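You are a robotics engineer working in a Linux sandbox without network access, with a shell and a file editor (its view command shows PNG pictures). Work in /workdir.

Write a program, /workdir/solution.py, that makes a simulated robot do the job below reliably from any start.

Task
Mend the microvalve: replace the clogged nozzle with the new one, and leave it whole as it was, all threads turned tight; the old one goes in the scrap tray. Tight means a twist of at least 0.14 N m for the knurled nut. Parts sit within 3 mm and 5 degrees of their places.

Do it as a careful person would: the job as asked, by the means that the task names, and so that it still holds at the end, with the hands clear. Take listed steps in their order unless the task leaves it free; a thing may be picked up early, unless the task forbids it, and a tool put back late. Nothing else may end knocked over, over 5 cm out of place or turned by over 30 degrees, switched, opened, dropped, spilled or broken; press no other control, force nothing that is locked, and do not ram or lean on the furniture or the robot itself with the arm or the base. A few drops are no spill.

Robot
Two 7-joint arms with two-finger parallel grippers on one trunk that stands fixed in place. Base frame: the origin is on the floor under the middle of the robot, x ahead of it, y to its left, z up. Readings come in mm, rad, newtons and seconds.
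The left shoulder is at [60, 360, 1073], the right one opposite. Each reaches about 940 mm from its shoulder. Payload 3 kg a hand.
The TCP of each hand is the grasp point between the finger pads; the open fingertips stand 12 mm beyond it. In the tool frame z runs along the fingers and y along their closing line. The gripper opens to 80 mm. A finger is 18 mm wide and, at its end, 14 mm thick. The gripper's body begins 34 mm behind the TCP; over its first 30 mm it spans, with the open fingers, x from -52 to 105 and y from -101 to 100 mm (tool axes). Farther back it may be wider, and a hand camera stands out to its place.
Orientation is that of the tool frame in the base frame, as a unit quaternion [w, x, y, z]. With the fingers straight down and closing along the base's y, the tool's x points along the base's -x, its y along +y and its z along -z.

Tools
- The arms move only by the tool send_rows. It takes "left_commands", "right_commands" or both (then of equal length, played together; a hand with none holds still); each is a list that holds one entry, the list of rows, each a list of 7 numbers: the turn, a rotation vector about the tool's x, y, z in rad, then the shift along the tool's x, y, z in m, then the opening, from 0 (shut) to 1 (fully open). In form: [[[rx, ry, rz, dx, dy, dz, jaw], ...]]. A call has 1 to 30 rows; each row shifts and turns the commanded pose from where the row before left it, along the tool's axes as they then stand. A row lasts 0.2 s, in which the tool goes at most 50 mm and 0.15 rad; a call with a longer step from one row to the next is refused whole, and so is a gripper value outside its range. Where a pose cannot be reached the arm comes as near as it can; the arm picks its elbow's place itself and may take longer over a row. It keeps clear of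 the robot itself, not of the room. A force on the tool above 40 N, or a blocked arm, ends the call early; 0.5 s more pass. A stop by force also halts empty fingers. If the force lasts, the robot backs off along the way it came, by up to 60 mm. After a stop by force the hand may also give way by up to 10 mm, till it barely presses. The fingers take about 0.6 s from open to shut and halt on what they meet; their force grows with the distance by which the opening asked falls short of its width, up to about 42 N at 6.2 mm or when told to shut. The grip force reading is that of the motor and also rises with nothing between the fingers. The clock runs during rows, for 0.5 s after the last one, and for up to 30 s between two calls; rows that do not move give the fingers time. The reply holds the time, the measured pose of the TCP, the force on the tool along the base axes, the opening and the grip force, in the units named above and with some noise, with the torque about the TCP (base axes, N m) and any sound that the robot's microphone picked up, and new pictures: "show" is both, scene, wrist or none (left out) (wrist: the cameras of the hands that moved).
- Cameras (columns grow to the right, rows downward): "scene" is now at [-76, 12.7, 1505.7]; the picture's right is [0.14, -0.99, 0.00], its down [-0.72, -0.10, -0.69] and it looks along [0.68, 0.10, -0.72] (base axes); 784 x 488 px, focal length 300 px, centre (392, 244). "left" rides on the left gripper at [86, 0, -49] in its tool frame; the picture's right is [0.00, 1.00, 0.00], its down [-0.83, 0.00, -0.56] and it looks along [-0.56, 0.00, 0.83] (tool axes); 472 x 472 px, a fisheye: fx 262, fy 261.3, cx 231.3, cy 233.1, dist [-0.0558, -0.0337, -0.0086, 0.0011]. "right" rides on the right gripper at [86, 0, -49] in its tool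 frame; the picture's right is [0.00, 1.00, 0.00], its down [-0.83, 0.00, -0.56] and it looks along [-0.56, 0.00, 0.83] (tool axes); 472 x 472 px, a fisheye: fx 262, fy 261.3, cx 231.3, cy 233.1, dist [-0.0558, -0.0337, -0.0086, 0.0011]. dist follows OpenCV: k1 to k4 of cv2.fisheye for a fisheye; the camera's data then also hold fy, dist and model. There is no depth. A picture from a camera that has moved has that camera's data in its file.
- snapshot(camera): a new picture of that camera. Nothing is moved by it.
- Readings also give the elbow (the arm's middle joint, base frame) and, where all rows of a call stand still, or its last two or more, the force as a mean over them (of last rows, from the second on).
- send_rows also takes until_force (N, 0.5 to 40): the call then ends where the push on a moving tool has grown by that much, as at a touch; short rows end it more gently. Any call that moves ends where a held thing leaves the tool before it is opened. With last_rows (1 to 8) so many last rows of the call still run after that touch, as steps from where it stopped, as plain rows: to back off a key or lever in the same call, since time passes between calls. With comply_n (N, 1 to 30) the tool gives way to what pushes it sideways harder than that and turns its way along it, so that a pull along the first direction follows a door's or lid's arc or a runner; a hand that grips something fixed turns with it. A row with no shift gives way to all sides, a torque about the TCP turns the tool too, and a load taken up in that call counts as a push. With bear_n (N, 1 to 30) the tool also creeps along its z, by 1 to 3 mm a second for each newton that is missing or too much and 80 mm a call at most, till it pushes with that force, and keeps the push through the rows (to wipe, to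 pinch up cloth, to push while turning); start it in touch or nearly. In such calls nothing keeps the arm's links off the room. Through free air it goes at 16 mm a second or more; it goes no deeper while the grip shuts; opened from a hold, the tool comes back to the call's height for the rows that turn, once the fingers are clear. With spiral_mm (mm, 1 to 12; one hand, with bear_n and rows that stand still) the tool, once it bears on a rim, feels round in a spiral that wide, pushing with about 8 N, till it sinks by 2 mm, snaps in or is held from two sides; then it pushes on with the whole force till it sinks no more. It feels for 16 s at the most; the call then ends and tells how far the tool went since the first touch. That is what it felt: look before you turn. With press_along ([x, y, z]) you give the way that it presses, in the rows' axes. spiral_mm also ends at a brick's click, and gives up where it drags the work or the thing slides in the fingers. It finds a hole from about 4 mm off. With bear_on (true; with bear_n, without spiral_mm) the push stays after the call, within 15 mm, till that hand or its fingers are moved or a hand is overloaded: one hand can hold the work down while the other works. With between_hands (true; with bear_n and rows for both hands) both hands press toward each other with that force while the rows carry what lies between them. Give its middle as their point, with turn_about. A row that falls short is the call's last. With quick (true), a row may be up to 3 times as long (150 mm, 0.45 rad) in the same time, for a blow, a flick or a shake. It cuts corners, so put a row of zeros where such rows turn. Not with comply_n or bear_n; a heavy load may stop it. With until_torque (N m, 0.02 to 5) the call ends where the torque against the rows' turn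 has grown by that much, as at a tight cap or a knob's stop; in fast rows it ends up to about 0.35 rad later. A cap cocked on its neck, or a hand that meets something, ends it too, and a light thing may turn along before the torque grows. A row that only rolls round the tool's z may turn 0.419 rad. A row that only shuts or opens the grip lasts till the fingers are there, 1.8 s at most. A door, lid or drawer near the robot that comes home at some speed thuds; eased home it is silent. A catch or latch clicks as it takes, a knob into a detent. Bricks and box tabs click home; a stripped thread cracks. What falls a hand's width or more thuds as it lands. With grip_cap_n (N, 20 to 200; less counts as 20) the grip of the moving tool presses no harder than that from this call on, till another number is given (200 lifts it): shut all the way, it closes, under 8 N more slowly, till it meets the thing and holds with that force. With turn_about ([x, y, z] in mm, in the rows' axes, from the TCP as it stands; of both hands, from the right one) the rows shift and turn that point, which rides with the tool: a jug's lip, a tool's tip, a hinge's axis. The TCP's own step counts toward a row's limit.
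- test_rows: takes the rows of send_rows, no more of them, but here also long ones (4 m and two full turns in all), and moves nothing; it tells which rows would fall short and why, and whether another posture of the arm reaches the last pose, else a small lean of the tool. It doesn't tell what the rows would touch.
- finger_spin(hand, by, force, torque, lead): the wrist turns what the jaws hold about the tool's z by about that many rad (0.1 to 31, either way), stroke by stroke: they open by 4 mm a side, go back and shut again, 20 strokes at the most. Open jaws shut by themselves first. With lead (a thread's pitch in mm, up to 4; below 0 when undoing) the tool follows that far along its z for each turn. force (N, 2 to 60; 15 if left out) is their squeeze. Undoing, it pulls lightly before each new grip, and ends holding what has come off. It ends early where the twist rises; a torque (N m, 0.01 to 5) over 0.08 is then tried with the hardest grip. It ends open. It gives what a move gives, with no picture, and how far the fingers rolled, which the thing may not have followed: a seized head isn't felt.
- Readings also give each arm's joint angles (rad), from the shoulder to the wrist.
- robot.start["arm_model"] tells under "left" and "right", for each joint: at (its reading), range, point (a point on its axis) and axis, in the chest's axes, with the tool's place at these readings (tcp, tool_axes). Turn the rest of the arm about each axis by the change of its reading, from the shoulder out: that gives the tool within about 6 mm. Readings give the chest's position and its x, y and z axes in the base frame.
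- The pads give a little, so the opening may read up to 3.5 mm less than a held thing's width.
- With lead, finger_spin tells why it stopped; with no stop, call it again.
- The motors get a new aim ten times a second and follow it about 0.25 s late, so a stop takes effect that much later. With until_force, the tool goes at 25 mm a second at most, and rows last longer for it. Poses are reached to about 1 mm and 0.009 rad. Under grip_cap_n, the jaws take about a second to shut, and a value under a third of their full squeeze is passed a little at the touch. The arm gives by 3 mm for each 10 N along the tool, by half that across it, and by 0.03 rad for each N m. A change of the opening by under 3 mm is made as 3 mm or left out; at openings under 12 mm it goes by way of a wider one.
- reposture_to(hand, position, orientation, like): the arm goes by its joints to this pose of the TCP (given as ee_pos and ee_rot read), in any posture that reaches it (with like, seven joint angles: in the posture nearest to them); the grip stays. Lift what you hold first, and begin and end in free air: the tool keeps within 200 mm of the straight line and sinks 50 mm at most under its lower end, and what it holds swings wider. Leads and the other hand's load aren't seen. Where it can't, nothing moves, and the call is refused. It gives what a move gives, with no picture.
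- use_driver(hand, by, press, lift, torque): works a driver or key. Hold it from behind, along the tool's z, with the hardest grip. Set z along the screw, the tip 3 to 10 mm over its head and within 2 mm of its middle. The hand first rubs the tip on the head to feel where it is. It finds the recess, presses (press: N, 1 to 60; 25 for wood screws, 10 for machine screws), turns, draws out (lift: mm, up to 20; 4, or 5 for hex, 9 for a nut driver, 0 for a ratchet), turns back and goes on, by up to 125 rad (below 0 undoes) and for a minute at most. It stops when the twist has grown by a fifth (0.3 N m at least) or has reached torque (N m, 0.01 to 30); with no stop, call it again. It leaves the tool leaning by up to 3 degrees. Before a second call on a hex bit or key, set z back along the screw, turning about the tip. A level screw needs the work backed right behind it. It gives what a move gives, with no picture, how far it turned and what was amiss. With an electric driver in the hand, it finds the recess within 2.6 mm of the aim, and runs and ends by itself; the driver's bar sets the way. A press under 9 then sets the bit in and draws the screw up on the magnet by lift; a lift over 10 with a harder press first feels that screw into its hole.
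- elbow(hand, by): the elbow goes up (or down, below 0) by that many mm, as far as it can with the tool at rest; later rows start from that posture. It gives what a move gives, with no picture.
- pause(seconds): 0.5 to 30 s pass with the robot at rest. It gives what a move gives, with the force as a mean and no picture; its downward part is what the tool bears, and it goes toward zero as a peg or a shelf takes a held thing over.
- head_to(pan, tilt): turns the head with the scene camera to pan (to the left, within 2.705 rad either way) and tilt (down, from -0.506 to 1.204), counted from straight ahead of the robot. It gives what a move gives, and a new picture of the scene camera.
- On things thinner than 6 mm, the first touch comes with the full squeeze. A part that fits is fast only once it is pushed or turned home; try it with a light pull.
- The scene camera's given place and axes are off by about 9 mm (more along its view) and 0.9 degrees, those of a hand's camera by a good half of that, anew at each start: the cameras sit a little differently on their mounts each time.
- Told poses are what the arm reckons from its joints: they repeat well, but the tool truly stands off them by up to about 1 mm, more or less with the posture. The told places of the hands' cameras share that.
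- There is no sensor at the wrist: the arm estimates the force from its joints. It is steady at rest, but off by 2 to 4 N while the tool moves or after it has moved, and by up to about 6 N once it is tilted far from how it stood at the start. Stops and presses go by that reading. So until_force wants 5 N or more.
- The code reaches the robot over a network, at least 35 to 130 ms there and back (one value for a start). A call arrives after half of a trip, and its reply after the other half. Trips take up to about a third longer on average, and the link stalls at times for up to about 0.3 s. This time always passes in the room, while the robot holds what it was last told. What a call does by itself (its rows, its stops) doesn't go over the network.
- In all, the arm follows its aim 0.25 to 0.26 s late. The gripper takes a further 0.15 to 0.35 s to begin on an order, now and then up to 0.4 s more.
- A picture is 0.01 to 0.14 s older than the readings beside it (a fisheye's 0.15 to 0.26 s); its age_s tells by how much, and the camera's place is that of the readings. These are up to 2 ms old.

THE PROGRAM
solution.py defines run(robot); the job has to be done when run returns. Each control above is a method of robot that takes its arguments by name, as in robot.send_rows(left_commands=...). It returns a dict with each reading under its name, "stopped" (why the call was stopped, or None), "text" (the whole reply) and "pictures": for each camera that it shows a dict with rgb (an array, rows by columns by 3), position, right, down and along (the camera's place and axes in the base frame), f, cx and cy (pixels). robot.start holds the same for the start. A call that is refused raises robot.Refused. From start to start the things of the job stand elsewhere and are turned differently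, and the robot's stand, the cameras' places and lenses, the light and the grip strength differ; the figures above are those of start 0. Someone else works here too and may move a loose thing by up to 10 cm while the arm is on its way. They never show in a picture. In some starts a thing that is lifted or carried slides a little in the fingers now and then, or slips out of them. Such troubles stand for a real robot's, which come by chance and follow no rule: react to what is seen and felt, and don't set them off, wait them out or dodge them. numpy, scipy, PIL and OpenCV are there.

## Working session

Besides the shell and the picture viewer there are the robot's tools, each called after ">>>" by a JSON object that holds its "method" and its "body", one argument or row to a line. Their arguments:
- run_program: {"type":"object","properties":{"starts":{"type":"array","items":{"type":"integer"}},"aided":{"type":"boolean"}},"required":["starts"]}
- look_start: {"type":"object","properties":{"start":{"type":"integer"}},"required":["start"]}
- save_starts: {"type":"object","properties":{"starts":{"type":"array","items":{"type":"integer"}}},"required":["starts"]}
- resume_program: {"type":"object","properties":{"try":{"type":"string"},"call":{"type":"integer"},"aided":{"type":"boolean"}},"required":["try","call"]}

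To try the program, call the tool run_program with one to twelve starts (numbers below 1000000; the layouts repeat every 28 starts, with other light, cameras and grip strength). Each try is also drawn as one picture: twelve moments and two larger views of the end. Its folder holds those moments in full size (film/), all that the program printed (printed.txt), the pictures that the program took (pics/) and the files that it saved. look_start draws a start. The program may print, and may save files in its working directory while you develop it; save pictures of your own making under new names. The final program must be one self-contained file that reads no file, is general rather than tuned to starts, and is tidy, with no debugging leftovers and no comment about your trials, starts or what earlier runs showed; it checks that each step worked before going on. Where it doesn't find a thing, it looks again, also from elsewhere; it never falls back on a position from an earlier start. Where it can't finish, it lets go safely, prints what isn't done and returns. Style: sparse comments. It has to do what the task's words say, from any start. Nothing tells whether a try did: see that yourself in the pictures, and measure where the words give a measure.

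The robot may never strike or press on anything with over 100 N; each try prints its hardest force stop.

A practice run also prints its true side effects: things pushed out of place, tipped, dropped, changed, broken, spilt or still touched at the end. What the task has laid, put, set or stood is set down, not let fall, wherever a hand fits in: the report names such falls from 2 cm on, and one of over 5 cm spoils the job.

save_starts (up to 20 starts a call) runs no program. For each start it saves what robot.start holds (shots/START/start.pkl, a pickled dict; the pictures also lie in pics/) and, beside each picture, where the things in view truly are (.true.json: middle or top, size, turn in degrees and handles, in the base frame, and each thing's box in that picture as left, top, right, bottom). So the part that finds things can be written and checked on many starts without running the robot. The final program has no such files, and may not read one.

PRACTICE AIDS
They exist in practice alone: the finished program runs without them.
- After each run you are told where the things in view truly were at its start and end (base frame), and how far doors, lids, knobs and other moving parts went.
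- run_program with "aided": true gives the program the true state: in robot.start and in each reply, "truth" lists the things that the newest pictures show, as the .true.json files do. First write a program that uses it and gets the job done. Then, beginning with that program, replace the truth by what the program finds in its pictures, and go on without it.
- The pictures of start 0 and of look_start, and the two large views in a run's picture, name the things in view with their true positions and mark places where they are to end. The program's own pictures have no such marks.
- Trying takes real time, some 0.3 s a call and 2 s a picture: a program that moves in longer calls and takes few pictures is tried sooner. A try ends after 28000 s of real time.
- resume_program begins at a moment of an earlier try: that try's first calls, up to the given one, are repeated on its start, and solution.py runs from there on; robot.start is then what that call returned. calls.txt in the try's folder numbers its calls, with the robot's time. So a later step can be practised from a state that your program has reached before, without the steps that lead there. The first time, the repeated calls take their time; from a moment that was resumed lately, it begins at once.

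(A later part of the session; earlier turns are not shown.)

```bash
cd /workdir && cat src/20_vision.py
```

```text
# ---------------------------------------------------------------- pictures

class View:
    """A picture, white-balanced on the bench, with its camera's geometry."""

    def __init__(self, picture, arm=None, fingers=NOTHING):
        self.lens, self.arm, self.fingers = picture, arm, fingers
        self.told = pose(picture['position'], np.column_stack([picture[k] for k in ('right', 'down', 'along')]))
        rgb = picture['rgb'].astype(np.float32)
        level = rgb.mean(2)
        pale = (np.ptp(rgb, axis=2) < 0.35 * level) & (level >= np.median(level[level > 12]))
        self.rgb = rgb / np.median(rgb[pale], axis=0)
        r, g, b = cv2.GaussianBlur(self.rgb, (0, 0), 0.7).transpose(2, 0, 1)
        self.red, self.yellow, self.level = (r - g) / (r + g + 0.1), (g - b) / (g + b + 0.1), (r + g + b) / 3

    @property
    def T(self):
        return self.told @ self.arm.mount if self.arm else self.told

    @property
    def eye(self):
        return self.T[:3, 3]

    def bend(self, theta):
        return theta * np.polyval([*self.lens['dist'][::-1], 1], theta ** 2)

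    def project(self, points):
        lens, P = self.lens, apply(inv(self.T), points)
        r = np.hypot(P[..., 0], P[..., 1]) + 1e-9
        theta = np.minimum(np.arctan2(r, P[..., 2]), 1.15)
        scale = (self.bend(theta) if 'dist' in lens else np.tan(theta)) / r
        return P[..., :2] * scale[..., None] * [lens['f'], lens.get('fy', lens['f'])] + [lens['cx'], lens['cy']]

    def own_rays(self, pixels):
        lens = self.lens
        xy = (np.asarray(pixels, float) - [lens['cx'], lens['cy']]) / [lens['f'], lens.get('fy', lens['f'])]
        r = np.linalg.norm(xy, axis=-1, keepdims=True) + 1e-9
        table = np.linspace(0, 1.15, 400)
        theta = np.interp(r, self.bend(table), table) if 'dist' in lens else np.arctan(r)
        return np.concatenate([xy / r * np.sin(theta), np.cos(theta)], axis=-1)

    def rays(self, pixels):
        return self.own_rays(pixels) @ self.T[:3, :3].T

    def on_level(self, pixels, z):
        rays = self.rays(pixels)
        return self.eye + rays * (z - self.eye[2]) / np.minimum(rays[..., 2:], -1e-3)

    def inside(self, pixels):
        pixels = np.asarray(pixels)
        h, w = self.level.shape
        within = np.all((pixels > 3) & (pixels < [w - 4, h - 4]), axis=-1)
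        if 'dist' in self.lens:
            within &= np.linalg.norm(pixels - [self.lens['cx'], self.lens['cy']], axis=-1) < 0.9 * self.lens['f']
        return within

    def sample(self, image, pixels):
        return map_coordinates(image, np.moveaxis(pixels[..., ::-1], -1, 0), order=1, mode='nearest')

    def blobs(self, mask, least=12):
        """Pixel lists of the connected patches of a mask."""
        count, labels, stats, _ = cv2.connectedComponentsWithStats(mask.astype(np.uint8))
        return [np.argwhere(labels == i)[:, ::-1] for i in range(1, count) if stats[i, cv2.CC_STAT_AREA] >= least]

    def outline(self, blob, tint):
        """Sub-pixel points on a blob's rim, where the linear tint falls off sharply."""
        mask = np.zeros(self.level.shape, np.uint8)
        mask[blob[:, 1], blob[:, 0]] = 1
        rim = max(cv2.findContours(mask, cv2.RETR_EXTERNAL, cv2.CHAIN_APPROX_NONE)[0], key=len)[:, 0].astype(float)
        along = unit(np.roll(rim, -3, 0) - np.roll(rim, 3, 0))
        keep = slice(None, None, max(1, len(rim) // 120))
        rim, out = rim[keep], np.column_stack([-along[:, 1], along[:, 0]])[keep]
        steps = np.arange(-3.5, 3.6, 0.5)
        profile = self.sample(self.rgb @ np.array(tint, np.float32), rim[:, None] + out[:, None] * steps[:, None])
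        fall = profile[:, :-2] - profile[:, 2:]
        weight = np.maximum(fall - 0.5 * fall.max(1, keepdims=True), 0) + 1e-9
        rim = rim + out * (weight @ steps[1:-1] / weight.sum(1))[:, None]
        return rim[self.inside(rim) & (fall.max(1) > max(0, 0.4 * np.percentile(fall.max(1), 70)))]


def off_silhouette(pieces, T, camera, rays):
    """Signed distance of camera rays from the silhouette of convex pieces at pose T, in mm at the thing."""
    local = inv(camera) @ T
    reach = np.linalg.norm(local[:3, 3])
    ahead = local[:3, 3] / reach
    side = unit(np.array([ahead[2], 0, -ahead[0]]))
    frame = np.column_stack([side, np.cross(ahead, side), ahead])
    seen = rays @ frame
    seen = reach * seen[:, :2] / np.maximum(seen[:, 2:], 0.05)
    off = np.full(len(rays), np.inf)
    for piece in pieces:
        corners = apply(local, piece) @ frame
        corners = reach * corners[:, :2] / np.maximum(corners[:, 2:], 1)
        hull = corners[cv2.convexHull(corners.astype(np.float32), returnPoints=False)[:, 0]]
        normal = unit((np.roll(hull, -1, 0) - hull)[:, ::-1] * [1, -1])
        off = np.minimum(off, (seen @ normal.T - np.sum(hull * normal, 1)).max(1))
    return off


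def softened(residual):
    return np.sign(residual) * np.sqrt(np.log1p(residual ** 2))


def fit_pose(pieces, guess, rims, freedom, scales=(4.0, 0.8)):
    """Best pose for rims [(view, pixels)] and the share of rim points on its silhouette.

    Each row of freedom is one likely nudge of the guess."""
    freedom = np.array(freedom, float)
    rays = [(view.T, view.own_rays(pixels)) for view, pixels in rims]
    grain = [0.4 + 0.7 * np.linalg.norm(guess[:3, 3] - view.eye) / view.lens['f'] for view, _ in rims]

    def misses(x):
        T = nudged(guess, x @ freedom)
        return [off_silhouette(pieces, T, *seen) / g for seen, g in zip(rays, grain)]

    def residual(x, scale):
        return np.concatenate([x] + [softened(m / scale) * min(1, 5 / np.sqrt(len(m))) for m in misses(x)])

    x = np.zeros(len(freedom))
    for scale in scales:
        x = least_squares(residual, x, args=(scale,), method='lm', xtol=1e-4, ftol=1e-4, max_nfev=150).x
    return nudged(guess, x @ freedom), float(np.mean([np.mean(1 / (1 + m ** 4)) for m in misses(x)]))


def sliding(shift, spin):
    return [[shift, 0, 0, 0, 0, 0], [0, shift, 0, 0, 0, 0], [0, 0, 0, 0, 0, spin]]


def crossing(a, rays_a, b, rays_b):
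    """Where rays from eyes a and b pass closest, and by how much they miss."""
    normal = np.cross(rays_a, rays_b)
    normal = normal / (np.sum(normal ** 2, -1, keepdims=True) + 1e-9)
    p = a + rays_a * np.sum(np.cross(b - a, rays_b) * normal, -1, keepdims=True)
    q = b + rays_b * np.sum(np.cross(b - a, rays_a) * normal, -1, keepdims=True)
    return (p + q) / 2, np.linalg.norm(p - q, axis=-1)


def printed_points(a, b):
    """Places of the features that two views share."""
    sift = cv2.SIFT_create(contrastThreshold=0.02)
    (keys_a, marks_a), (keys_b, marks_b) = (
        sift.detectAndCompute(np.clip(v.level * 170, 0, 255).astype(np.uint8), None) for v in (a, b))
    if min(len(keys_a), len(keys_b)) < 2:
        return np.zeros((0, 3))
    pairs = [(keys_a[m.queryIdx].pt, keys_b[m.trainIdx].pt)
             for m, second in cv2.BFMatcher().knnMatch(marks_a, marks_b, k=2) if m.distance < 0.8 * second.distance]
    pairs = np.reshape(pairs, (-1, 2, 2)) - 0.25
    rays_a, rays_b = a.rays(pairs[:, 0]), b.rays(pairs[:, 1])
    points, miss = crossing(a.eye, rays_a, b.eye, rays_b)
    return points[(miss < 3) & (angle_between(rays_a, rays_b) > 8)]


def bores(view, level):
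    """Centres and spreads of black spots as large as a nut's bore would be at that level."""
    around = cv2.morphologyEx(view.level, cv2.MORPH_CLOSE, cv2.getStructuringElement(cv2.MORPH_ELLIPSE, (17, 17)))
    dark = 1 - view.level / (around + 0.02)
    found = []
    for blob in view.blobs((dark > 0.55) & (around > 0.14), least=3):
        weight = dark[blob[:, 1], blob[:, 0]] - 0.5
        centre = np.average(blob, axis=0, weights=weight)
        grain = np.linalg.norm(view.on_level(centre, level) - view.eye) / view.lens['f']
        size = 4 * np.sqrt(np.linalg.eigvalsh(np.cov(blob.T, bias=True)) + 1 / 12) * grain
        if view.inside(centre) and 3.0 < size[1] < 8.5 and size[0] > 1.0:
            found.append((centre, size))
    return found
```

```bash
cd /workdir && cat src/30_things.py
```

```text
# ---------------------------------------------------------------- the things

# Bench frame: origin on the bench under the valve, x along the valve, y toward its back.
USUAL_BENCH_HEIGHT = 720.0
BENCH_AREA = ((-320, 340), (-225, 260))
SUPPORTS = Boxes.spanning((-600, 600, -500, 600, -40, 0), (-70, 70, -45, 45, 0, 8),
                          (-255, -105, -118, 62, 0, 6), (115, 225, 15, 65, 0, 6))
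BRASS_FITTING = Boxes.spanning((-60, -47, -4.5, 4.5, 34, 45))
VALVE = BRASS_FITTING + Boxes.spanning(
    (-47, 47, -18, 18, 8, 58), (47, 58, -6, 6, 31, 44), (-38, 38, -33, 30, 8, 21), (-42, 42, -13, 13, 58, 66),
    (-36, -24, -6, 6, 66, 76), (24, 36, -6, 6, 66, 76), (-33, -27, -3, 3, 76, 97), (27, 33, -3, 3, 76, 97),
    (-2, 2, -2, 2, 66, 73))
PEGS = Boxes.spanning((-202, -194, -48, -8, 6, 14), (-166, -158, -48, -8, 6, 14), (-222, -218, -86, -81, 6, 14),
                      (-142, -138, -86, -81, 6, 14), (145, 150, 38, 42, 6, 13), (190, 195, 38, 42, 6, 13))
STUD_OFFSET, THREAD_PITCH, THREAD_LENGTH = 30.0, 1.0, 6.0
FULL_OPENING, FINGERTIP = 80.0, 12.0


class Grip:
    """Jaws across one of the axes (None: any across z), with the pads on the points and off the avoided ones."""

    def __init__(self, axes, width, points, slack, avoid=np.zeros((0, 3)), spread=2.0):
        self.axes, self.width, self.points, self.slack = axes, width, points, slack
        self.avoid, self.spread = avoid, spread


class Shape:
    """A kind of thing about its middle.

    Each of its rests is the side that is up, the lean from which it settles there, and the regrips needed to stand it up.
    It is fitted with the first grip, the fingertips a rise above its underside, and goes in from entry above its seat.
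    """

    def __init__(self, pieces, colour=None, tint=None, area=None, grips=(), rests=((Z, 0, 0),), boxes=None,
                 rise=0.0, flats=0, symmetry=360, entry=0.0):
        self.pieces, self.colour, self.tint, self.area = pieces, colour, tint, area
        self.grips, self.rests, self.symmetry, self.entry = grips, rests, symmetry, entry
        self.corners = np.vstack(pieces)
        self.top, self.radius = self.corners[:, 2].max(), np.linalg.norm(self.corners, axis=1).max()
        self.boxes = boxes or Boxes.spanning(*[np.column_stack([p.min(0), p.max(0)]) for p in pieces])
        self.hold = pose(Z * (rise + FINGERTIP - self.below(np.eye(3))), FINGERS_DOWN @ turn(Z * flats))

    def below(self, R):
        """How far the thing reaches under its middle when turned by R."""
        return -(self.corners @ R[2]).min()


def shank(low, high):
    return lattice([0], [0], np.arange(low, high + 0.1, 2))


def lying(steps):
    return [(up, 17, steps) for up in ring(1, 0, 12)]


def nozzle_shape(colour, tint, steps):
    hexagon = np.vstack([ring(9.8, z, 6, 30) for z in (-14.5, -4.5)])
    neck = np.vstack([ring(5.75, -4.5), ring(5.75, 6.5), ring(1, 14.5)])
    grips = [Grip(None, 17, shank(-13.5, -5.5), 35, spread=4.5),
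             Grip(None, 11.5, shank(-3, 5), 20, avoid=np.vstack([ring(9.8, z) for z in (-14.5, -9.5, -4.5)])),
             Grip([Z], 29, np.zeros((3, 3)), 10)]
    return Shape([hexagon, neck], colour, tint, (60, 750), grips, [(Z, 22, 0)] + lying(steps),
                 rise=2.5, flats=30, symmetry=60, entry=7)


NEW_NOZZLE = nozzle_shape(lambda v: (v.yellow > 0.15) & (v.red > 0.04) & (v.red < 0.33), (1, 0, -1), 1)
OLD_NOZZLE = nozzle_shape(lambda v: (v.yellow > 0.1) & (v.red > 0.13) & (v.red < 0.36) & (v.level < 0.27), (-1, -1, 0), 0)
HOOD = Shape([np.vstack([rounded(45, 17, 4.5, -23), rounded(45, 17, 4.5, 22.4), rounded(44.5, 16.5, 4.5, 23.5),
                         rounded(43.4, 15.4, 4.5, 24)])],
             lambda v: (v.yellow < -0.13) & (v.red < -0.08), (-1, 0, 1), (900, 9000),
             [Grip([Y], 34, lattice(range(-36, 37, 8), [0], range(-18, 19, 6)), 6),
              Grip([Z], 47.5, np.vstack([lattice((-43, 43), range(-12, 13, 4), [0]),
                                         lattice(range(-40, 41, 5), (-16, 16), [0])]), 6)],
             [(Z, 15, 0), (X, 11, 1), (Y, 20, 2), (-X, 11, 1), (-Y, 20, 2), (-Z, 15, 2)], rise=22, entry=41)
PLATE = Shape([np.vstack([rounded(39.5, 12, 1, z) for z in (-4.5, 4.5)])], lambda v: v.red > 0.3, (1, -1, 0), (400, 2800),
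              [Grip([Y], 24, lattice(range(-36, 37, 4), [0], (-2, 0, 2)), 6),
               Grip([Z], 9, lattice(range(-36, 37, 6), range(-9, 10, 6), [0]), 6)],
              [(Z, 25, 0), (X, 4, 1), (Y, 10, 2), (-X, 4, 1), (-Y, 10, 2), (-Z, 25, 0)], rise=2, entry=21)
NUT = Shape([np.vstack([ring(10.25, -3), ring(10.25, 7)]), np.vstack([ring(6, -7), ring(6, -3)])],
            grips=[Grip(None, 20.5, shank(-2, 6), 25)], rests=[(Z, 20, 0), *lying(1), (-Z, 20, 2)],
            rise=3.5, symmetry=15, entry=12)
TRAY = Shape([np.vstack([rounded(55, 45, 5, 11), rounded(54, 44, 5, -9)])],
             lambda v: (v.yellow > 0.3) & (v.red < 0.2), (0.5, 0.5, -1), (4000, 20000),
             boxes=Boxes.spanning((-55, 55, -45, 45, -11, -7), (-55, -52, -45, 45, -7, 11), (52, 55, -45, 45, -7, 11),
                                  (-55, 55, -45, -42, -7, 11), (-55, 55, 42, 45, -7, 11)))


class Part:
    """T is where it was last known to be; seat is its place on the valve, in the bench frame."""

    def __init__(self, name, shape, seat=None, fitted=True):
        self.name, self.shape, self.T, self.lost = name, shape, None, False
        self.seat = None if seat is None else pose(seat)
        self.fitted = fitted and seat is not None

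    @property
    def boxes(self):
        return NOTHING if self.T is None else self.shape.boxes.at(self.T)

    @property
    def middle(self):
        return self.T[:3, 3]
```

```bash
cd /workdir && cat src/40_arm.py src/50_cell.py
```

```text
# ---------------------------------------------------------------- arms

WRIST_BACK, WRIST_ASIDE, STRETCH = 207.0, 88.0, 716.0
ROLL_RANGE = (-209.0, 119.0)
CAMERA = np.array([86.0, 0.0, -49.0])


def fingers(gap):
    spans = []
    for s in (-1, 1):
        g = s * gap / 2
        spans += [(-9, 9, g, g + s * 14, -8, 12), (-10.5, 10.5, g, g + s * 21, -21, -8),
                  (-10.5, 10.5, g, g + s * 27, -34, -21)]
    return Boxes.spanning(*spans)


PALM = Boxes.spanning((-22, 22, -101, 101, -50, -34), (-32, 32, -101, 101, -112, -50), (-52, -30, -19, 19, -82, -44),
                      (72, 84, -16, 16, -82, -55), (84, 106, -16, 16, -82, -48), (28, 80, -6, 6, -97, -65),
                      (-45, 45, -92, 45, -155, -107), (-48, 48, -48, 48, -260, -155))


class Arm:
    def __init__(self, robot, side):
        self.robot, self.side, self.sign = robot, side, 1 if side == 'left' else -1
        chest = pose(robot.start['chest position'], np.transpose(robot.start['chest axes']))
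        self.shoulder = apply(chest, robot.start['arm_model'][side]['point'][0])
        self.mount, self.calibrated = np.eye(4), False
        self.load = self.hold = self.grip = None
        self.sounds = ''
        self.read(robot.start)
        self.aim, self.opening = self.T, FULL_OPENING

    def read(self, reply):
        w, x, y, z = reply[self.side + '_ee_rot']
        self.T = pose(reply[self.side + '_ee_pos'], Rotation.from_quat([x, y, z, w]).as_matrix())
        self.gap = reply[self.side + '_finger_gap']
        self.force = np.array(reply[self.side + '_force'])
        self.torque = np.array(reply[self.side + '_wrist_torque'])
        self.reply, self.sounds = reply, self.sounds + str(reply.get('heard') or '')

    def wrist(self, T):
        """How far the arm is stretched at tool poses T, and the last joint's angle."""
        z, x = T[..., :3, 2], T[..., :3, 0]
        back = self.shoulder - T[..., :3, 3] + WRIST_BACK * z
        along = np.sum(back * z, -1)
        across = back - along[..., None] * z
        roll = self.sign * np.degrees(np.arctan2(np.sum(np.cross(x, across) * z, -1), np.sum(x * across, -1)))
        middle = np.mean(ROLL_RANGE)
        return np.hypot(np.linalg.norm(across, axis=-1) - WRIST_ASIDE, along), middle + wrap(roll - middle)

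    def leeway(self, T):
        """Least of the spare stretch in mm and the spare roll in degrees."""
        stretch, roll = self.wrist(T)
        return np.minimum(STRETCH - stretch, np.minimum(roll - ROLL_RANGE[0], ROLL_RANGE[1] - roll) - 6)

    def lean_and_heading(self, T):
        lean = swing(-Z, T[:3, 2])
        heading = bearing(-(lean.T @ T[:3, 0]))
        near = bearing(T[:3, 3] - self.shoulder) + self.sign * self.wrist(T)[1]
        return Rotation.from_matrix(lean).as_rotvec(degrees=True), near + wrap(heading - near)

    def line(self, a, b, step=35.0):
        """Poses from a to b, turning the way round that the last joint allows."""
        (lean_a, head_a), (lean_b, head_b) = self.lean_and_heading(a), self.lean_and_heading(b)
        shift, lean, head = b[:3, 3] - a[:3, 3], lean_b - lean_a, head_b - head_a
        n = int(max(np.linalg.norm(shift) / step, np.hypot(np.linalg.norm(lean), head) / 7.5)) + 1
        return [pose(a[:3, 3] + t * shift, turn(lean_a + t * lean) @ turn(Z * (head_a + t * head)) @ FINGERS_DOWN)
                for t in np.arange(1, n + 1) / n]

    def rows(self, poses, openings):
        rows = []
        for before, after, opening in zip([self.aim, *poses], poses, openings):
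            step = inv(before) @ after
            row = [*Rotation.from_matrix(step[:3, :3]).as_rotvec(), *step[:3, 3] / 1000, opening / FULL_OPENING]
            rows.append([float(v) for v in row])
        return {self.side + '_commands': [rows]}

    def play(self, poses, openings=None, **options):
        """Runs through the poses, one a row. False if the call was stopped."""
        openings = [self.opening] * len(poses) if openings is None else openings
        for i in range(0, len(poses), 30):
            self.read(self.robot.send_rows(**self.rows(poses[i:i + 30], openings[i:i + 30]), **options))
            self.aim, self.opening = poses[i:i + 30][-1], openings[i:i + 30][-1]
            if self.reply['stopped'] or 'bear_n' in options:
                self.aim = self.T
            if self.reply['stopped']:
                return False
        return True

    def go(self, *stops, exact=False, **options):
        """Moves through free air and comes to rest; with exact, corrects what is left of the error."""
        poses = []
        for stop in stops:
            poses += self.line(poses[-1] if poses else self.aim, stop)
        for _ in range(3 if exact else 1):
            if not self.play(poses + [stops[-1]] * 3, **options):
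                return False
            error = self.T[:3, 3] - self.aim[:3, 3]
            skew = Rotation.from_matrix(self.T[:3, :3] @ self.aim[:3, :3].T).as_rotvec(degrees=True)
            self.aim = nudged(self.aim, np.concatenate([0.7 * error, 0.4 * skew]))
            poses = self.line(self.aim, stops[-1])
            if np.linalg.norm(error) < 0.5:
                break
        return np.linalg.norm(error) < 6

    def feel(self, goal, force=6.0):
        """Creeps toward the goal. True if something stopped the hand."""
        return not self.play(self.line(self.aim, goal, 4.0), until_force=force)

    def jaws(self, opening, cap=200):
        self.play([self.aim] * 2, [min(opening, FULL_OPENING)] * 2, grip_cap_n=cap)

    def grasp(self, width, cap=200):
        self.jaws(0.0, cap)
        return self.holds(width)

    def holds(self, width):
        return width - 4.0 < self.gap < width + 2.0

    def twist(self, angle, torque, pitch):
        """Turns what is between the jaws clockwise and lets go. True if the torque was reached."""
        self.read(self.robot.finger_spin(hand=self.side, by=float(np.radians(angle)), force=25, torque=torque, lead=pitch))
        self.aim, self.opening = self.T, self.gap
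        return 'rose to the torque' in (self.reply['stopped'] or '')

    def body(self):
        boxes = PALM + fingers(max(self.gap, self.opening))
        return boxes + self.load.shape.boxes.at(self.hold) if self.load else boxes

    def view(self):
        picture = self.robot.snapshot(camera=self.side)['pictures'][self.side]
        return View(picture, self, fingers(self.gap).at(self.T))


# ---------------------------------------------------------------- the work cell

HOVER, OVERHEAD = 40.0, 300.0


class Cell:
    """What is known of the bench, and moving the hands about it."""

    def __init__(self, robot):
        self.robot = robot
        self.arms = [Arm(robot, 'left'), Arm(robot, 'right')]
        self.main = self.active = self.bench = None
        self.leaflet = NOTHING
        self.hood = Part('hood', HOOD, (0, 0, 82))
        self.nuts = [Part('nut', NUT, (s * STUD_OFFSET, 0, 92)) for s in (-1, 1)]
        self.plate = Part('heater plate', PLATE, (0, 0, 80.5))
        self.old = Part('clogged nozzle', OLD_NOZZLE, (0, 0, 80.5))
        self.new = Part('new nozzle', NEW_NOZZLE, (0, 0, 80.5), fitted=False)
        self.tray = Part('scrap tray', TRAY)
        self.parts = [self.hood, *self.nuts, self.plate, self.old, self.new, self.tray]

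    @property
    def level(self):
        return self.bench[2, 3]

    def uprights(self, without=None):
        boxes = (VALVE + PEGS).at(self.bench) + self.leaflet
        for part in self.parts:
            if part is not without and part not in [arm.load for arm in self.arms]:
                boxes += part.boxes
        return boxes

    def obstacles(self, without=None):
        return self.uprights(without) + SUPPORTS.at(self.bench)

    def floor_under(self, point):
        floors = SUPPORTS.at(self.bench) + self.tray.boxes
        return self.level + 200 - floors.hit(np.array([*point[:2], self.level + 200]), -Z[None])[0]

    def on_bench(self, point):
        return all(low < c < high for c, (low, high) in zip(apply(inv(self.bench), point), BENCH_AREA))

    def rest_pose(self, arm):
        return pose(arm.shoulder + [280, arm.sign * 80, 50], hand_axes(0))

    def withdraw(self, arm):
        goal = self.rest_pose(arm)
        if self.bench is None:
            arm.go(shifted(arm.aim, Z * max(0, goal[2, 3] - arm.aim[2, 3])), goal)
        elif np.linalg.norm(arm.T[:3, 3] - goal[:3, 3]) > 20:
            self.travel(arm, goal)

    def route(self, arm, start, goal, margin):
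        """The lowest up, across and down way that keeps the margin."""
        body, obstacles = arm.body(), self.obstacles()
        lowest = max(start[2, 3], goal[2, 3])
        for z in np.arange(lowest, max(lowest + 1, self.level + 380), 15):
            up, over = shifted(start, Z * (z - start[2, 3])), shifted(goal, Z * (z - goal[2, 3]))
            across = np.array(arm.line(up, over, 12))
            upright = np.array(arm.line(start, up, 12) + arm.line(over, goal, 12))
            at_ends = body.clearance([start, goal], obstacles).min()
            if (min(arm.leeway(across).min(), arm.leeway(upright).min()) > min(0, arm.leeway(start)) - 4
                    and body.clearance(across, obstacles).min() >= margin
                    and body.clearance(upright, obstacles).min() >= min(margin, at_ends) - 2):
                return [up, over, goal]
        return None

    def travel(self, arm, goal, exact=False):
        """False if the hand lost its load or was stopped on the way."""
        stops = self.route(arm, arm.aim, goal, 14) or self.route(arm, arm.aim, goal, 6)
        if not stops:
            near = unit((arm.shoulder - self.bench[:3, 3]) * [1, 1, 0])
            via = pose(self.bench[:3, 3] + 140 * near + Z * 220, hand_axes(bearing(-near)))
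            legs = self.route(arm, arm.aim, via, 6), self.route(arm, via, goal, 6)
            if not all(legs):
                raise Trouble('there is no clear way for the hand')
            stops = legs[0] + legs[1]
        return arm.go(*stops, exact=exact)

    def look(self, arm, point, ranges=(130, 170, 220, 290), earlier=(), without=None):
        """A picture of the point from a clear place, at an angle to the earlier views."""
        options = []
        for heading, pitch, aside, distance in itertools.product(range(0, 360, 15), (-15, 0, 15, 30), (12, 34), ranges):
            R = hand_axes(heading, pitch)
            sight = R @ turn(-Y * aside) @ Z
            cost = (distance - ranges[0]) / 5 + abs(pitch) / 1.5 + abs(aside + pitch - 34) / 4
            cost += sum(max(0, 48 - angle_between(sight, point - view.eye)) * 1.5 for view in earlier)
            options.append((cost, pose(point - distance * sight - R @ CAMERA, R)))
        costs, poses = map(np.array, zip(*options))
        costs += np.abs(arm.wrist(poses)[1] - arm.wrist(arm.aim)[1]) / 15
        fine = arm.leeway(poses) > 4
        costs, poses = costs[fine], poses[fine]
        costs[arm.body().clearance(poses, self.obstacles()) < 14] = np.inf
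        screens, marks = self.uprights(without), point + np.vstack([ring(12, -6, 4), [0, 0, 10]])
        for i in np.argsort(costs)[:150]:
            eye = apply(poses[i], CAMERA)
            costs[i] += 20 * np.sum(screens.hit(eye, unit(marks - eye)) < np.linalg.norm(marks - eye, axis=1) - 8)
        for i in np.argsort(costs)[:6]:
            if np.isfinite(costs[i]) and self.route(arm, arm.aim, poses[i], 6) and self.travel(arm, poses[i]):
                return arm.view()
        raise Trouble('the hand camera cannot be brought there')
```

```bash
cd /workdir && cat src/60_finding.py
```

```text
class Finder(Cell):
    """Finding the valve and the loose things."""

    def hood_guesses(self, view):
        guesses = []
        for blob in view.blobs((view.yellow < -0.19) & (view.red < -0.14), least=40):
            point = view.on_level(blob.mean(0), USUAL_BENCH_HEIGHT + self.hood.seat[2, 3])
            area = len(blob) * (np.linalg.norm(point - view.eye) / view.lens['f']) ** 2
            if 1200 < area < 12000 and np.linalg.norm(point[:2]) < 1000:
                guesses.append(point)
        return sorted(guesses, key=lambda p: np.linalg.norm(p[:2]))

    def overhead_pair(self, arm, point):
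        """Two pictures from above everything, a sideways step apart."""
        heading = bearing(point * [1, 1, 0])
        R, views = hand_axes(heading, 5), []
        for side in (arm.sign, -arm.sign):
            T = pose([*(point + turn(Z * heading) @ [-90, 70 * side, 0])[:2], USUAL_BENCH_HEIGHT + OVERHEAD + 20], R)
            while arm.wrist(T)[0] > STRETCH - 15:
                T = shifted(T, 10 * unit((arm.shoulder - T[:3, 3]) * [1, 1, 0]))
            if not (self.travel(arm, T) if self.bench is not None else arm.go(T)):
                raise Trouble('the arm was stopped on its way')
            views.append(arm.view())
        return views

    def blob_at(self, shape, view, point):
        """The patch of the shape's colour that lies at the point's place in the picture."""
        pixel = view.project(point)
        blobs = view.blobs(shape.colour(view), least=25)
        blob = min(blobs, key=lambda b: np.linalg.norm(b - pixel, axis=1).min(), default=None)
        span = shape.radius * view.lens['f'] / np.linalg.norm(point - view.eye)
        return blob if blob is not None and np.linalg.norm(blob - pixel, axis=1).min() < span else None

    def rim(self, shape, view, blob, screens=NOTHING, depth=np.inf):
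        pixels = view.outline(blob, shape.tint)
        rays = view.rays(pixels)
        hidden = (screens.hit(view.eye, rays, 2.0) < depth) | np.isfinite(view.fingers.hit(view.eye, rays, 1.5))
        return view, pixels[~hidden]

    def hood_rims(self, views, point):
        blobs = [(view, self.blob_at(HOOD, view, point)) for view in views]
        rims = [self.rim(HOOD, view, blob) for view, blob in blobs if blob is not None]
        return [rim for rim in rims if len(rim[1]) > 30]

    def place_valve(self, hood):
        yaw = bearing(hood[:3, 0])
        if turn(Z * yaw)[:2, 1] @ hood[:2, 3] < 0:
            yaw += 180
        self.bench = pose(hood[:3, 3], turn(Z * yaw)) @ inv(self.hood.seat)
        for part in self.parts:
            if part.fitted:
                part.T = self.bench @ part.seat

    def find_valve(self):
        """Returns the arm that found it and its two overhead pictures."""
        for arm in self.arms:
            self.withdraw(arm)
        pan, tilt = self.robot.start['head pan, tilt']
        for aside in (0, 0.5, -0.5):
            view = View(self.robot.head_to(pan=pan + aside, tilt=tilt)['pictures']['scene'])
            for point in self.hood_guesses(view)[:3]:
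                arm = self.active = self.nearer_arm(point + [0, -55, 0])
                views = self.overhead_pair(arm, point)
                rims = self.hood_rims(views, point)
                if len(rims) == 2:
                    point, _ = crossing(*(a for v, pixels in rims for a in (v.eye, v.rays(pixels.mean(0)))))
                    fits = [fit_pose(HOOD.pieces, pose(point, turn(Z * yaw)), rims, sliding(30, 40) + [[0, 0, 20, 0, 0, 0]])
                            for yaw in range(0, 180, 45)]
                    hood, match = max(fits, key=lambda f: f[1])
                    if match > 0.5:
                        self.place_valve(hood)
                        return arm, views
                self.withdraw(arm)
        raise Trouble('the valve was not found')

    def nearer_arm(self, point):
        return min(self.arms, key=lambda arm: np.linalg.norm(point - arm.shoulder))

    def adjust_mount(self, arm, rims, height_known):
        """Fits the camera's seat on the hand and the hood's pose to several views."""
        rays = [(view.told, view.own_rays(pixels)) for view, pixels in rims]
        spread = np.array([4, 4, 8, 0.5, 0.5, 0.5, 20, 20, 0.01 if height_known else 10, 0.01, 0.01, 10])

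        def misses(x):
            mount, hood = nudged(np.eye(4), x[:6]), nudged(self.hood.T, x[6:])
            return [off_silhouette(HOOD.pieces, hood, told @ mount, own) * 150 / np.linalg.norm((hood - told)[:3, 3])
                    for told, own in rays]

        x = np.zeros(12)
        for scale in (3.0, 0.4):
            x = least_squares(lambda x: np.concatenate([x / spread] + [0.4 * softened(m / scale) for m in misses(x)]),
                              x, method='lm', xtol=1e-5, ftol=1e-5).x
        if np.median(np.abs(np.concatenate(misses(x)))) > 0.6:
            return False
        arm.mount, self.hood.T = nudged(np.eye(4), x[:6]), nudged(self.hood.T, x[6:])
        return True

    def touch_top(self, arm, point, heading):
        """The height of what lies under the shut fingers near the point."""
        touch = pose(point + Z * FINGERTIP, hand_axes(heading))
        if arm.opening > 0:
            self.travel(arm, shifted(touch, Z * 25))
            arm.jaws(0.0)
        arm.go(shifted(touch, Z * 10))
        felt = arm.feel(shifted(touch, -Z * 10))
        height = arm.T[2, 3] - FINGERTIP - 0.5
        arm.go(shifted(touch, Z * 25))
        return height if felt else None

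    def calibrate(self, arm, views=()):
        """Looks at the hood from several sides. On the valve it also gives the valve's exact place."""
        on_valve, close = self.hood.fitted and arm is self.main, []
        for count in range(1, 8):
            close.append(self.look(arm, self.hood.T[:3, 3], (150, 190, 240), close[-3:], self.hood))
            rims = self.hood_rims([*views, *close], self.hood.T[:3, 3])
            if count >= 4 and len(rims) >= 4 and self.adjust_mount(arm, rims, not on_valve):
                break
        else:
            raise Trouble('the hand camera could not be calibrated')
        if on_valve:
            self.place_valve(self.hood.T)
            top = self.touch_top(arm, apply(self.hood.T, Z * HOOD.top), self.work_heading(arm)[0])
            arm.jaws(FULL_OPENING)
            if top is None:
                raise Trouble('the hood is not where it was seen')
            self.hood.T[2, 3] = top - HOOD.top
            self.adjust_mount(arm, rims, True)
            self.place_valve(self.hood.T)
        arm.calibrated = True

    def work_heading(self, arm):
        """The heading along the valve that leaves the arm most leeway at the nuts, and that leeway."""
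        options = []
        for heading in bearing(self.bench[:3, 0]) + np.array([0, 180]):
            poses = np.array([pose(apply(self.bench, nut.seat[:3, 3] + Z * 10), hand_axes(heading + a))
                              for nut in self.nuts for a in (-55, 0, 55)])
            options.append((arm.leeway(poses).min(), -abs(arm.wrist(poses[1])[1]), heading))
        leeway, _, heading = max(options)
        return heading, leeway

    def measure_leaflet(self, views):
        points = apply(inv(self.bench), printed_points(*views))
        points = points[(points[:, 1] > 60) & (np.abs(points[:, :2]).max(1) < 500)
                        & (points[:, 2] > 15) & (points[:, 2] < OVERHEAD)]
        terms, best = np.column_stack([np.ones(len(points)), points[:, 0], points[:, 2]]), np.zeros(0, bool)
        for trio in np.random.default_rng(0).integers(0, max(1, len(points)), (300 * (len(points) > 9), 3)):
            plane = np.linalg.lstsq(terms[trio], points[trio, 1], rcond=None)[0]
            near = np.abs(terms @ plane - points[:, 1]) < 4
            if near.sum() > best.sum() and 0 < plane[2] < 1.2:
                best = near
        if best.sum() < 10:
            return False
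        foot, askew, slope = np.linalg.lstsq(terms[best], points[best, 1], rcond=None)[0]
        along, normal = unit(np.array([1, askew, 0])), unit(np.array([-askew, 1, -slope]))
        face = pose((0, foot, 0), np.column_stack([along, normal, np.cross(along, normal)]))
        extent = apply(inv(face), points[best])[:, 0]
        self.leaflet = Boxes.spanning((extent.min() - 70, extent.max() + 70, 0, 60, 0, 320)).at(self.bench @ face)
        return True

    def use(self, arm):
        if self.active is not arm:
            self.withdraw(self.active)
            self.active = arm
        if not arm.calibrated:
            if not self.hood.fitted:
                self.overhead_pair(arm, self.hood.T[:3, 3])
            self.calibrate(arm)
        return arm

    def sightings(self, part, view, height=None):
        """Places (with their pixels) in the picture where the part could be."""
        shape, found = part.shape, []
        level = self.level + shape.top * (1.85 if shape is NUT else 0.8) if height is None else height
        if shape is NUT:
            patches = [centre[None] for centre, _ in bores(view, level)]
        else:
            mask = shape.colour(view)
            if shape in (NEW_NOZZLE, OLD_NOZZLE):
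                pixels = np.argwhere(mask)
                other = self.old.boxes if part is self.new else self.new.boxes
                alike = BRASS_FITTING.at(self.bench) + other + (self.tray.boxes if part is self.new else NOTHING)
                mask[tuple(pixels[np.isfinite(alike.hit(view.eye, view.rays(pixels[:, ::-1]), 3.0))].T)] = False
            patches = view.blobs(mask)
        for blob in patches:
            point = view.on_level(blob.mean(0), level)
            distance = np.linalg.norm(point - view.eye)
            area = len(blob) * (distance / view.lens['f']) ** 2
            if (self.on_bench(point) and view.inside(blob.mean(0))
                    and (shape is NUT or shape.area[0] < area < shape.area[1])
                    and self.leaflet.hit(view.eye, unit(point - view.eye)[None])[0] > distance - 10):
                found.append((point, blob))
        if shape is NUT:
            others = [p.T[:3, 3] for p in self.nuts if p is not part and p.T is not None]
            found = [(point, blob) for point, blob in found if self.nut_edge(view, point) > 0.5
                     and all(np.linalg.norm((point - other)[:2]) > 12 for other in others)]
        return found

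    def nut_edge(self, view, bore):
        """The share of a nut's top edge about this bore that shows in the picture."""
        circles = np.array([bore + ring(r, 1, 32) for r in np.arange(7.5, 13, 0.5)])
        levels = np.log(view.sample(view.level, view.project(circles)) + 0.05)
        plain = np.abs(view.sample(view.red, view.project(circles[0]))).mean() < 0.12
        return plain * np.mean(np.abs(levels[3:] - levels[:-3]).max(0) > 0.1)

    def nearest_sighting(self, part, view, near, within, height=None):
        found = [(np.linalg.norm((point - near)[:2]), point, blob) for point, blob in self.sightings(part, view, height)]
        distance, point, blob = min(found, key=lambda f: f[0], default=(np.inf, None, None))
        return (point, blob) if distance < within else None

    def part_rim(self, part, view, point, blob):
        screens = self.uprights(part)
        return self.rim(part.shape, view, blob, screens, np.linalg.norm(point - view.eye) + 5)

    def measure(self, part, views, near):
        """The pose of a loose part about that place, from views of it."""
        shape = part.shape
        seen = [(view, *s) for view in views for s in [self.nearest_sighting(part, view, near, shape.radius + 20)] if s]
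        if len(seen) < min(2, len(views)):
            return None
        point = seen[0][1]
        if len(seen) > 1:
            point, miss = crossing(*(a for view, _, blob in seen[-2:] for a in (view.eye, view.rays(blob.mean(0)))))
            if miss > 0.4 * shape.radius + 2 or not -5 < point[2] - self.level < 110:
                return None
        if shape is NUT:
            floor = self.floor_under(point)
            if abs(point[2] - floor - 13) > 3:
                return None
            return pose(np.mean([view.on_level(blob[0], floor + 13) for view, _, blob in seen], 0) - Z * 6)
        rims = [rim for rim in (self.part_rim(part, view, point, blob) for view, _, blob in seen) if len(rim[1]) > 10]
        if not rims:
            return None
        floor = self.level if part is self.tray else self.floor_under(point)
        nozzle = shape in (NEW_NOZZLE, OLD_NOZZLE)
        turns = [turn(Z * a) for a in ((0, 30) if nozzle else range(0, 180, 36))]
        fits = [fit_pose(shape.pieces, pose([*point[:2], floor + shape.below(R)], R), rims, sliding(20, 40)) for R in turns]
        T, match = max(fits, key=lambda f: f[1])
        if nozzle and len(rims) > 1:
            starts = [T] + [pose(point, turn(Z * a) @ turn(Y * 90)) for a in range(0, 360, 45)]
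            free, better = max((fit_pose(shape.pieces, start, rims, np.diag([10, 10, 10, 40, 40, 40])) for start in starts),
                               key=lambda f: f[1])
            if angle_between(free[:3, 2], Z) > 10 or abs(free[2, 3] - T[2, 3]) > 3:
                T, match = (free, better) if better > match else (T, match)
        if part.T is not None and T[:3, 0] @ part.T[:3, 0] < 0 and not nozzle:
            T = T @ pose(R=turn(Z * 180))
        return T if match > 0.45 else None

    def confirm(self, part, view):
        """Refines the part's pose from one picture. False if it isn't about where it was."""
        shape, middle = part.shape, part.T[:3, 3]
        sighting = self.nearest_sighting(part, view, middle, 0.6 * shape.radius, middle[2] + 6 * (shape is NUT))
        if sighting is None:
            return False
        if shape is NUT:
            T, match = pose(sighting[0] - Z * 6), 1.0
        else:
            rim = self.part_rim(part, view, middle, sighting[1])
            if len(rim[1]) < 12:
                return False
            T, match = fit_pose(shape.pieces, part.T, [rim], sliding(4, 10))
        if match < 0.55 or np.linalg.norm(T[:3, 3] - middle) > 6:
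            return False
        part.T = T
        return True

    def inspect(self, part, arm, near):
        """Looks closely for the part about that place and measures it."""
        ranges = (130, 170, 220, 290) if part.shape.radius < 30 else (180, 230, 290)
        views = []
        for _ in range(4):
            views.append(self.look(arm, near, ranges, views[-2:], part))
            sighting = self.nearest_sighting(part, views[-1], near, 130)
            if sighting is None and len(views) > 1:
                return False
            if sighting is not None:
                near = sighting[0]
                T = self.measure(part, views[-2:], near) if len(views) > 1 else None
                if T is not None:
                    part.T = T
                    return True
        return False

    def note_tray(self, views):
        for point, _ in self.sightings(self.tray, views[0]) + self.sightings(self.tray, views[-1]):
            T = self.measure(self.tray, views, point)
            if T is not None:
                self.tray.T = T
                return

    def locate(self, part):
        """Finds a loose part: where it was last, and failing that all over the bench."""
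        last = part.T
        if last is not None and self.inspect(part, self.use(self.arm_for(last[:3, 3])), last[:3, 3]):
            return
        part.T, tried = None, []
        for place in ((0, -90), (180, 0), (-180, -50), (0, 90), (200, -140)):
            point = apply(self.bench, (*place, 10))
            arm, views = self.use(self.arm_for(point)), []
            for _ in range(2):
                views.append(self.look(arm, point, (260, 320), views))
                if part is not self.tray:
                    self.note_tray(views[-1:])
                for spot, _ in self.sightings(part, views[-1]):
                    if all(np.linalg.norm(spot - t) > 25 for t in tried):
                        tried.append(spot)
                        part.T = None if last is None else pose(spot, last[:3, :3])
                        if self.inspect(part, self.use(self.arm_for(spot)), spot):
                            return
                        part.T = None
                arm = self.use(arm)
        raise Trouble(f'the {part.name} was not found')

    def arm_for(self, point):
        """The main arm, unless the place is out of its reach."""
        if self.main.wrist(pose(point + Z * 10, FINGERS_DOWN))[0] < STRETCH + 60:
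            return self.main
        return self.nearer_arm(point)

    def survey(self):
        arm, views = self.find_valve()
        self.main = arm
        if self.work_heading(arm)[1] < 10:
            self.main = max(self.arms, key=lambda a: self.work_heading(a)[1])
        if self.main is not arm:
            self.withdraw(arm)
            arm = self.active = self.main
            views = self.overhead_pair(arm, self.hood.T[:3, 3])
        if not self.measure_leaflet(views):
            self.leaflet = Boxes.spanning((-350, 350, 120, 200, 0, OVERHEAD)).at(self.bench)
        self.note_tray(views)
        self.calibrate(arm, views)
        self.measure_leaflet(views)
        self.note_tray(views)
        if self.tray.T is None:
            self.locate(self.tray)
        for point, _ in self.sightings(self.new, views[0]):
            if self.nearest_sighting(self.new, views[1], point, 12):
                self.new.T, self.new.lost = pose(point), True
        if self.new.T is None:
            self.locate(self.new)
```

```bash
cd /workdir && cat src/70_handling.py
```

```text
PITCHES = range(-45, 31, 5)


class Handler(Finder):
    """Picking up and setting down loose things."""

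    def stance(self, shape, hold):
        """The hand pitches at which a thing held so can be set down, with their costs."""
        options = []
        for pitch in PITCHES:
            R = hand_axes(0, pitch) @ hold[:3, :3]
            lean = angle_between(R[:, 2], Z)
            if lean <= shape.rights:
                options.append((lean + abs(pitch) / 4, pitch))
            elif abs(lean - 90) < 8:
                options.append((60 + abs(lean - 90) + abs(pitch) / 4, pitch))
        return sorted(options) or [(100, 0)]

    def grasps(self, part):
        """Ways to take the part as it lies: cost, tool pose, opening, grip and its pose in the shut jaws."""
        shape, R, middle = part.shape, part.T[:3, :3], part.T[:3, 3]
        under, options = middle[2] - shape.below(R), []
        for grip in (g for g in shape.grips if g.standing == part.standing):
            point = apply(part.T, grip.point)
            for heading in bearing(R[:, 0 if part.standing else 2]) + np.arange(0, 360, 10):
                across = turn(Z * heading) @ Y
                axes = [unit(across - R[:, 2] * (across @ R[:, 2]))] if grip.axes is None else grip.axes @ R.T
                axis = max([s * a for a in axes for s in (-1, 1)], key=lambda a: a @ across)
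                miss = angle_between(axis, across)
                if miss > grip.slack + 0.5:
                    continue
                settled = pose(point, swing(axis, across)) @ pose(middle - point, R)
                needed = 2 * np.abs((apply(part.T, shape.corners) - point) @ across).max()
                for pitch in PITCHES:
                    axes, s, c = hand_axes(heading, pitch), np.sin(np.radians(pitch)), np.cos(np.radians(pitch))
                    tool = pose(point - axes @ [pitch / 10, 0, 6], axes)
                    tool[2, 3] = under + grip.rise + FINGERTIP * c + 9 * abs(s)
                    hold = inv(tool) @ settled
                    cost = miss / 2 + abs(pitch) / 3 + 4 * shape.grips.index(grip)
                    if not self.ready(part, grip, hold):
                        cost += 20 + self.stance(shape, hold)[0][0]
                    options += [(cost + extra, tool, needed + spare, grip, hold) for spare, extra in ((14, 0), (7, 8))]
        return options

    def ready(self, part, grip, hold):
        return grip is part.shape.grips[0] and angle_between(hold[:3, 2], -Z) < 3

    def choose_grasp(self, part, failed):
        options, obstacles, best = self.grasps(part), self.obstacles(part), (np.inf, None, None)
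        tools = np.array([o[1] for o in options]).reshape(-1, 4, 4)
        for arm in self.arms:
            leeway = np.minimum(arm.leeway(tools), arm.leeway(shifted(tools, Z * HOVER)))
            costs = np.array([o[0] for o in options]) + 45 * (arm is not self.main) + np.maximum(0, 15 - leeway)
            costs += np.abs(arm.wrist(tools)[1] + 30) / 40
            for old in failed:
                costs += 25 * (np.abs(tools[:, :3, :3] - old[:3, :3]).max((1, 2)) < 0.2)
            for i in np.argsort(np.where(leeway > 0, costs, np.inf))[:np.sum(leeway > 0)]:
                if costs[i] >= best[0]:
                    break
                _, tool, opening, grip, hold = options[i]
                gaps = (PALM + fingers(opening)).clearance([shifted(tool, Z * z) for z in (0, 4, 12, 24, HOVER)], obstacles)
                cost = costs[i] + 9 * max(0, 6 - gaps[1:].min())
                if gaps.min() > 0.8 and cost < best[0]:
                    if arm is self.main and self.ready(part, grip, hold) and self.seat_pose(part, hold) is None:
                        continue
                    best = cost, arm, options[i][1:]
        if best[1] is None:
            raise Trouble(f'no hand can take hold of the {part.name} where it lies')
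        return best[1:]

    def seat_pose(self, part, hold, heading=None):
        """The tool pose that puts the part, held so, in its place on the valve."""
        arm, shape = self.main, part.shape
        if shape is NUT:
            R = hand_axes(self.work_heading(arm)[0] if heading is None else heading)
            return pose(apply(self.bench, part.seat[:3, 3]) - R @ hold[:3, 3], R)
        tools = np.array([self.bench @ part.seat @ pose(R=turn(Z * a)) @ inv(hold) for a in range(0, 360, shape.symmetry)])
        room = (PALM + fingers(shape.grips[0].width + 8)).clearance(shifted(tools, Z * 4), VALVE.at(self.bench))
        costs = np.where((arm.leeway(tools) > 0) & (room > 2), np.abs(arm.wrist(tools)[1] + 30), np.inf)
        return tools[costs.argmin()] if np.isfinite(costs.min()) else None

    def take(self, arm, part, tool, grip, hold):
        """From above the part: goes down and shuts the jaws on it."""
        arm.go(shifted(tool, Z * (part.T[2, 3] + part.shape.top + FINGERTIP + 5 - tool[2, 3])), exact=True)
        blocked = arm.feel(tool, 8) and arm.T[2, 3] > tool[2, 3] + 2
        opening = arm.opening
        if not blocked:
            arm.go(tool)
        if blocked or not arm.grasp(grip.width):
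            arm.jaws(opening)
            arm.go(shifted(tool, Z * HOVER))
            return False
        arm.load, arm.grip, arm.hold = part, grip, inv(arm.T) @ tool @ hold
        arm.hold[1, 3] = hold[1, 3]
        return True

    def carrying(self, arm):
        """Whether the load is still in the jaws; if not, it is taken to lie under them."""
        part = arm.load
        if part and not arm.holds(arm.grip.width):
            part.T = arm.T @ arm.hold
            part.T[2, 3] = self.level + part.shape.top
            part.lost, arm.load = True, None
        return arm.load is not None

    def pick_up(self, part):
        """Returns the arm that holds the part."""
        failed = []
        for _ in range(6):
            if part.lost or part.T is None:
                self.locate(part)
                part.lost = False
            arm, (tool, opening, grip, hold) = self.choose_grasp(part, failed)
            if not arm.calibrated:
                self.use(arm)
                part.lost = True
                continue
            self.use(arm).opening = opening
            planned = part.T
            if self.travel(arm, shifted(tool, Z * HOVER)) and self.in_place(part, arm):
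                tool = part.T @ inv(planned) @ tool
                if self.take(arm, part, tool, grip, hold):
                    arm.go(shifted(tool, Z * HOVER))
                    if self.carrying(arm):
                        return arm
                else:
                    failed.append(tool)
            part.lost = True
        raise Trouble(f'the {part.name} could not be picked up')

    def in_place(self, part, arm):
        """Checks the part's place from where the hand is, unless it is hidden from there."""
        eye, marks = apply(arm.T, CAMERA), part.T[:3, 3] + ring(6, 0, 6)
        hidden = self.uprights(part).hit(eye, unit(marks - eye)) < np.linalg.norm(marks - eye, axis=1) - 5
        return self.confirm(part, arm.view()) or hidden.any()

    def check_hold(self, arm):
        """Measures the load in the jaws. False if it has slid by much or is not seen."""
        if not self.carrying(arm):
            return False
        view, shape, expected = arm.view(), arm.load.shape, arm.T @ arm.hold
        x, y, z = arm.T[:3, :3].T
        if shape is NUT:
            bore = apply(expected, Z * 6)
            seen = [view.on_level(centre, bore[2]) for centre, _ in bores(view, bore[2])]
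            shift = min([point - bore for point in seen], key=np.linalg.norm, default=X * 99)
            if np.linalg.norm(shift) > 15:
                return False
            found = shifted(expected, x * (shift @ x))
        else:
            blob = self.blob_at(shape, view, expected[:3, 3])
            rim = None if blob is None else self.rim(shape, view, blob)
            if rim is None or len(rim[1]) < 12:
                return False
            freedom = [[*x * 2, 0, 0, 0], [*y * 0.5, 0, 0, 0], [*z, 0, 0, 0], [0, 0, 0, *y * 3]]
            found, match = fit_pose(shape.pieces, expected, [rim], freedom)
            if match < 0.45:
                return False
            found = shifted(found, -y * ((found - expected)[:3, 3] @ y))
        arm.hold = inv(arm.T) @ found
        return np.linalg.norm((found - expected)[:3, 3]) < 2.5 and angle_between(found[:3, 2], expected[:3, 2]) < 4

    def free_spots(self, arm, reachers):
        """Places on the bare bench for the arm's load, with costs; other hands must get there too."""
        shape = arm.load.shape
        spots = apply(self.bench, [(u, v, 0) for u in range(-270, 281, 25) for v in range(-190, 61, 25)])
        floors = Boxes(SUPPORTS.T[1:], SUPPORTS.half[1:]).at(self.bench)
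        room = (self.uprights(arm.load) + floors).distance(spots) - shape.radius
        costs = 1.5 * np.maximum(0, 45 - room) + np.linalg.norm(spots - self.bench[:3, 3], axis=1) / 12
        for other, apart in ((self.new, 100 + shape.radius * 1.5), (self.hood, 120)):
            if other is not arm.load and other.T is not None and not other.fitted:
                costs += np.maximum(0, apart - np.linalg.norm((spots - other.T[:3, 3])[:, :2], axis=1))
        costs += np.maximum(0, 140 - np.linalg.norm(spots - self.bench[:3, 3], axis=1))
        for other in reachers:
            stretch = other.wrist(np.array([pose(spot + Z * 15, FINGERS_DOWN) for spot in spots]))[0]
            costs += 2 * np.maximum(0, stretch - STRETCH + 40)
        keep = np.argsort(np.where(room > 8, costs, np.inf))[:40]
        return [(costs[i], spots[i]) for i in keep if room[i] > 8]

    def choose_placing(self, arm, spots):
        shape, options = arm.load.shape, []
        headings = bearing(self.bench[:3, 0]) + np.arange(0, 360, 15)
        for (stance, pitch), heading in itertools.product(self.stance(shape, arm.hold)[:7], headings):
            R = hand_axes(heading, pitch)
            offset = Z * shape.below(R @ arm.hold[:3, :3]) - R @ arm.hold[:3, 3]
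            options += [(stance + cost, pose(spot + offset, R)) for cost, spot in spots]
        if not options:
            return None
        costs, tools = map(np.array, zip(*options))
        leeway = np.minimum(arm.leeway(tools), arm.leeway(shifted(tools, Z * HOVER)))
        costs += np.maximum(0, 20 - leeway) + np.abs(arm.wrist(tools)[1] - arm.wrist(arm.aim)[1]) / 12
        order = np.argsort(np.where(leeway > 2, costs, np.inf))[:min(1500, np.sum(leeway > 2))]
        hand = PALM + fingers(arm.grip.width + 14)
        obstacles, tools = self.obstacles(arm.load), tools[order]
        costs = costs[order] + 3 * (14 - hand.clearance(shifted(tools, Z * 6), self.uprights(arm.load), 14))
        costs[hand.clearance(tools, obstacles, 4) < 0.5] = np.inf
        return tools[costs.argmin()] if np.isfinite(costs).any() else None

    def let_go(self, arm, lift=HOVER):
        part = arm.load
        part.T, arm.load = arm.T @ arm.hold, None
        arm.jaws(arm.grip.width + (8 if part.fitted else 14))
        arm.go(shifted(arm.aim, Z * lift))

    def set_down(self, arm, tool):
        """Lowers the load till it touches and lets go. False if it was lost on the way."""
        part = arm.load
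        arrived = self.travel(arm, shifted(tool, Z * 12))
        if not self.carrying(arm):
            return False
        if not arrived:
            raise Trouble('the hand was stopped on its way')
        for force in (6, 9):
            if not arm.feel(shifted(tool, -Z * 8), force) or arm.T[2, 3] < tool[2, 3] + 3:
                break
        if not self.carrying(arm):
            return False
        self.let_go(arm)
        R = part.T[:3, :3]
        lean = angle_between(R[:, 2], Z)
        if lean < 35:
            R = swing(R[:, 2], Z) @ R
        part.T = pose([*part.T[:2, 3], self.floor_under(part.T[:3, 3]) + part.shape.below(R)], R)
        part.lost = lean > 8 or not self.in_place(part, arm)
        return True

    def put_aside(self, arm, reachers=None):
        tool = self.choose_placing(arm, self.free_spots(arm, reachers or [self.main]))
        if tool is None:
            raise Trouble(f'there is no room to set the {arm.load.name} down')
        return self.set_down(arm, tool)
```

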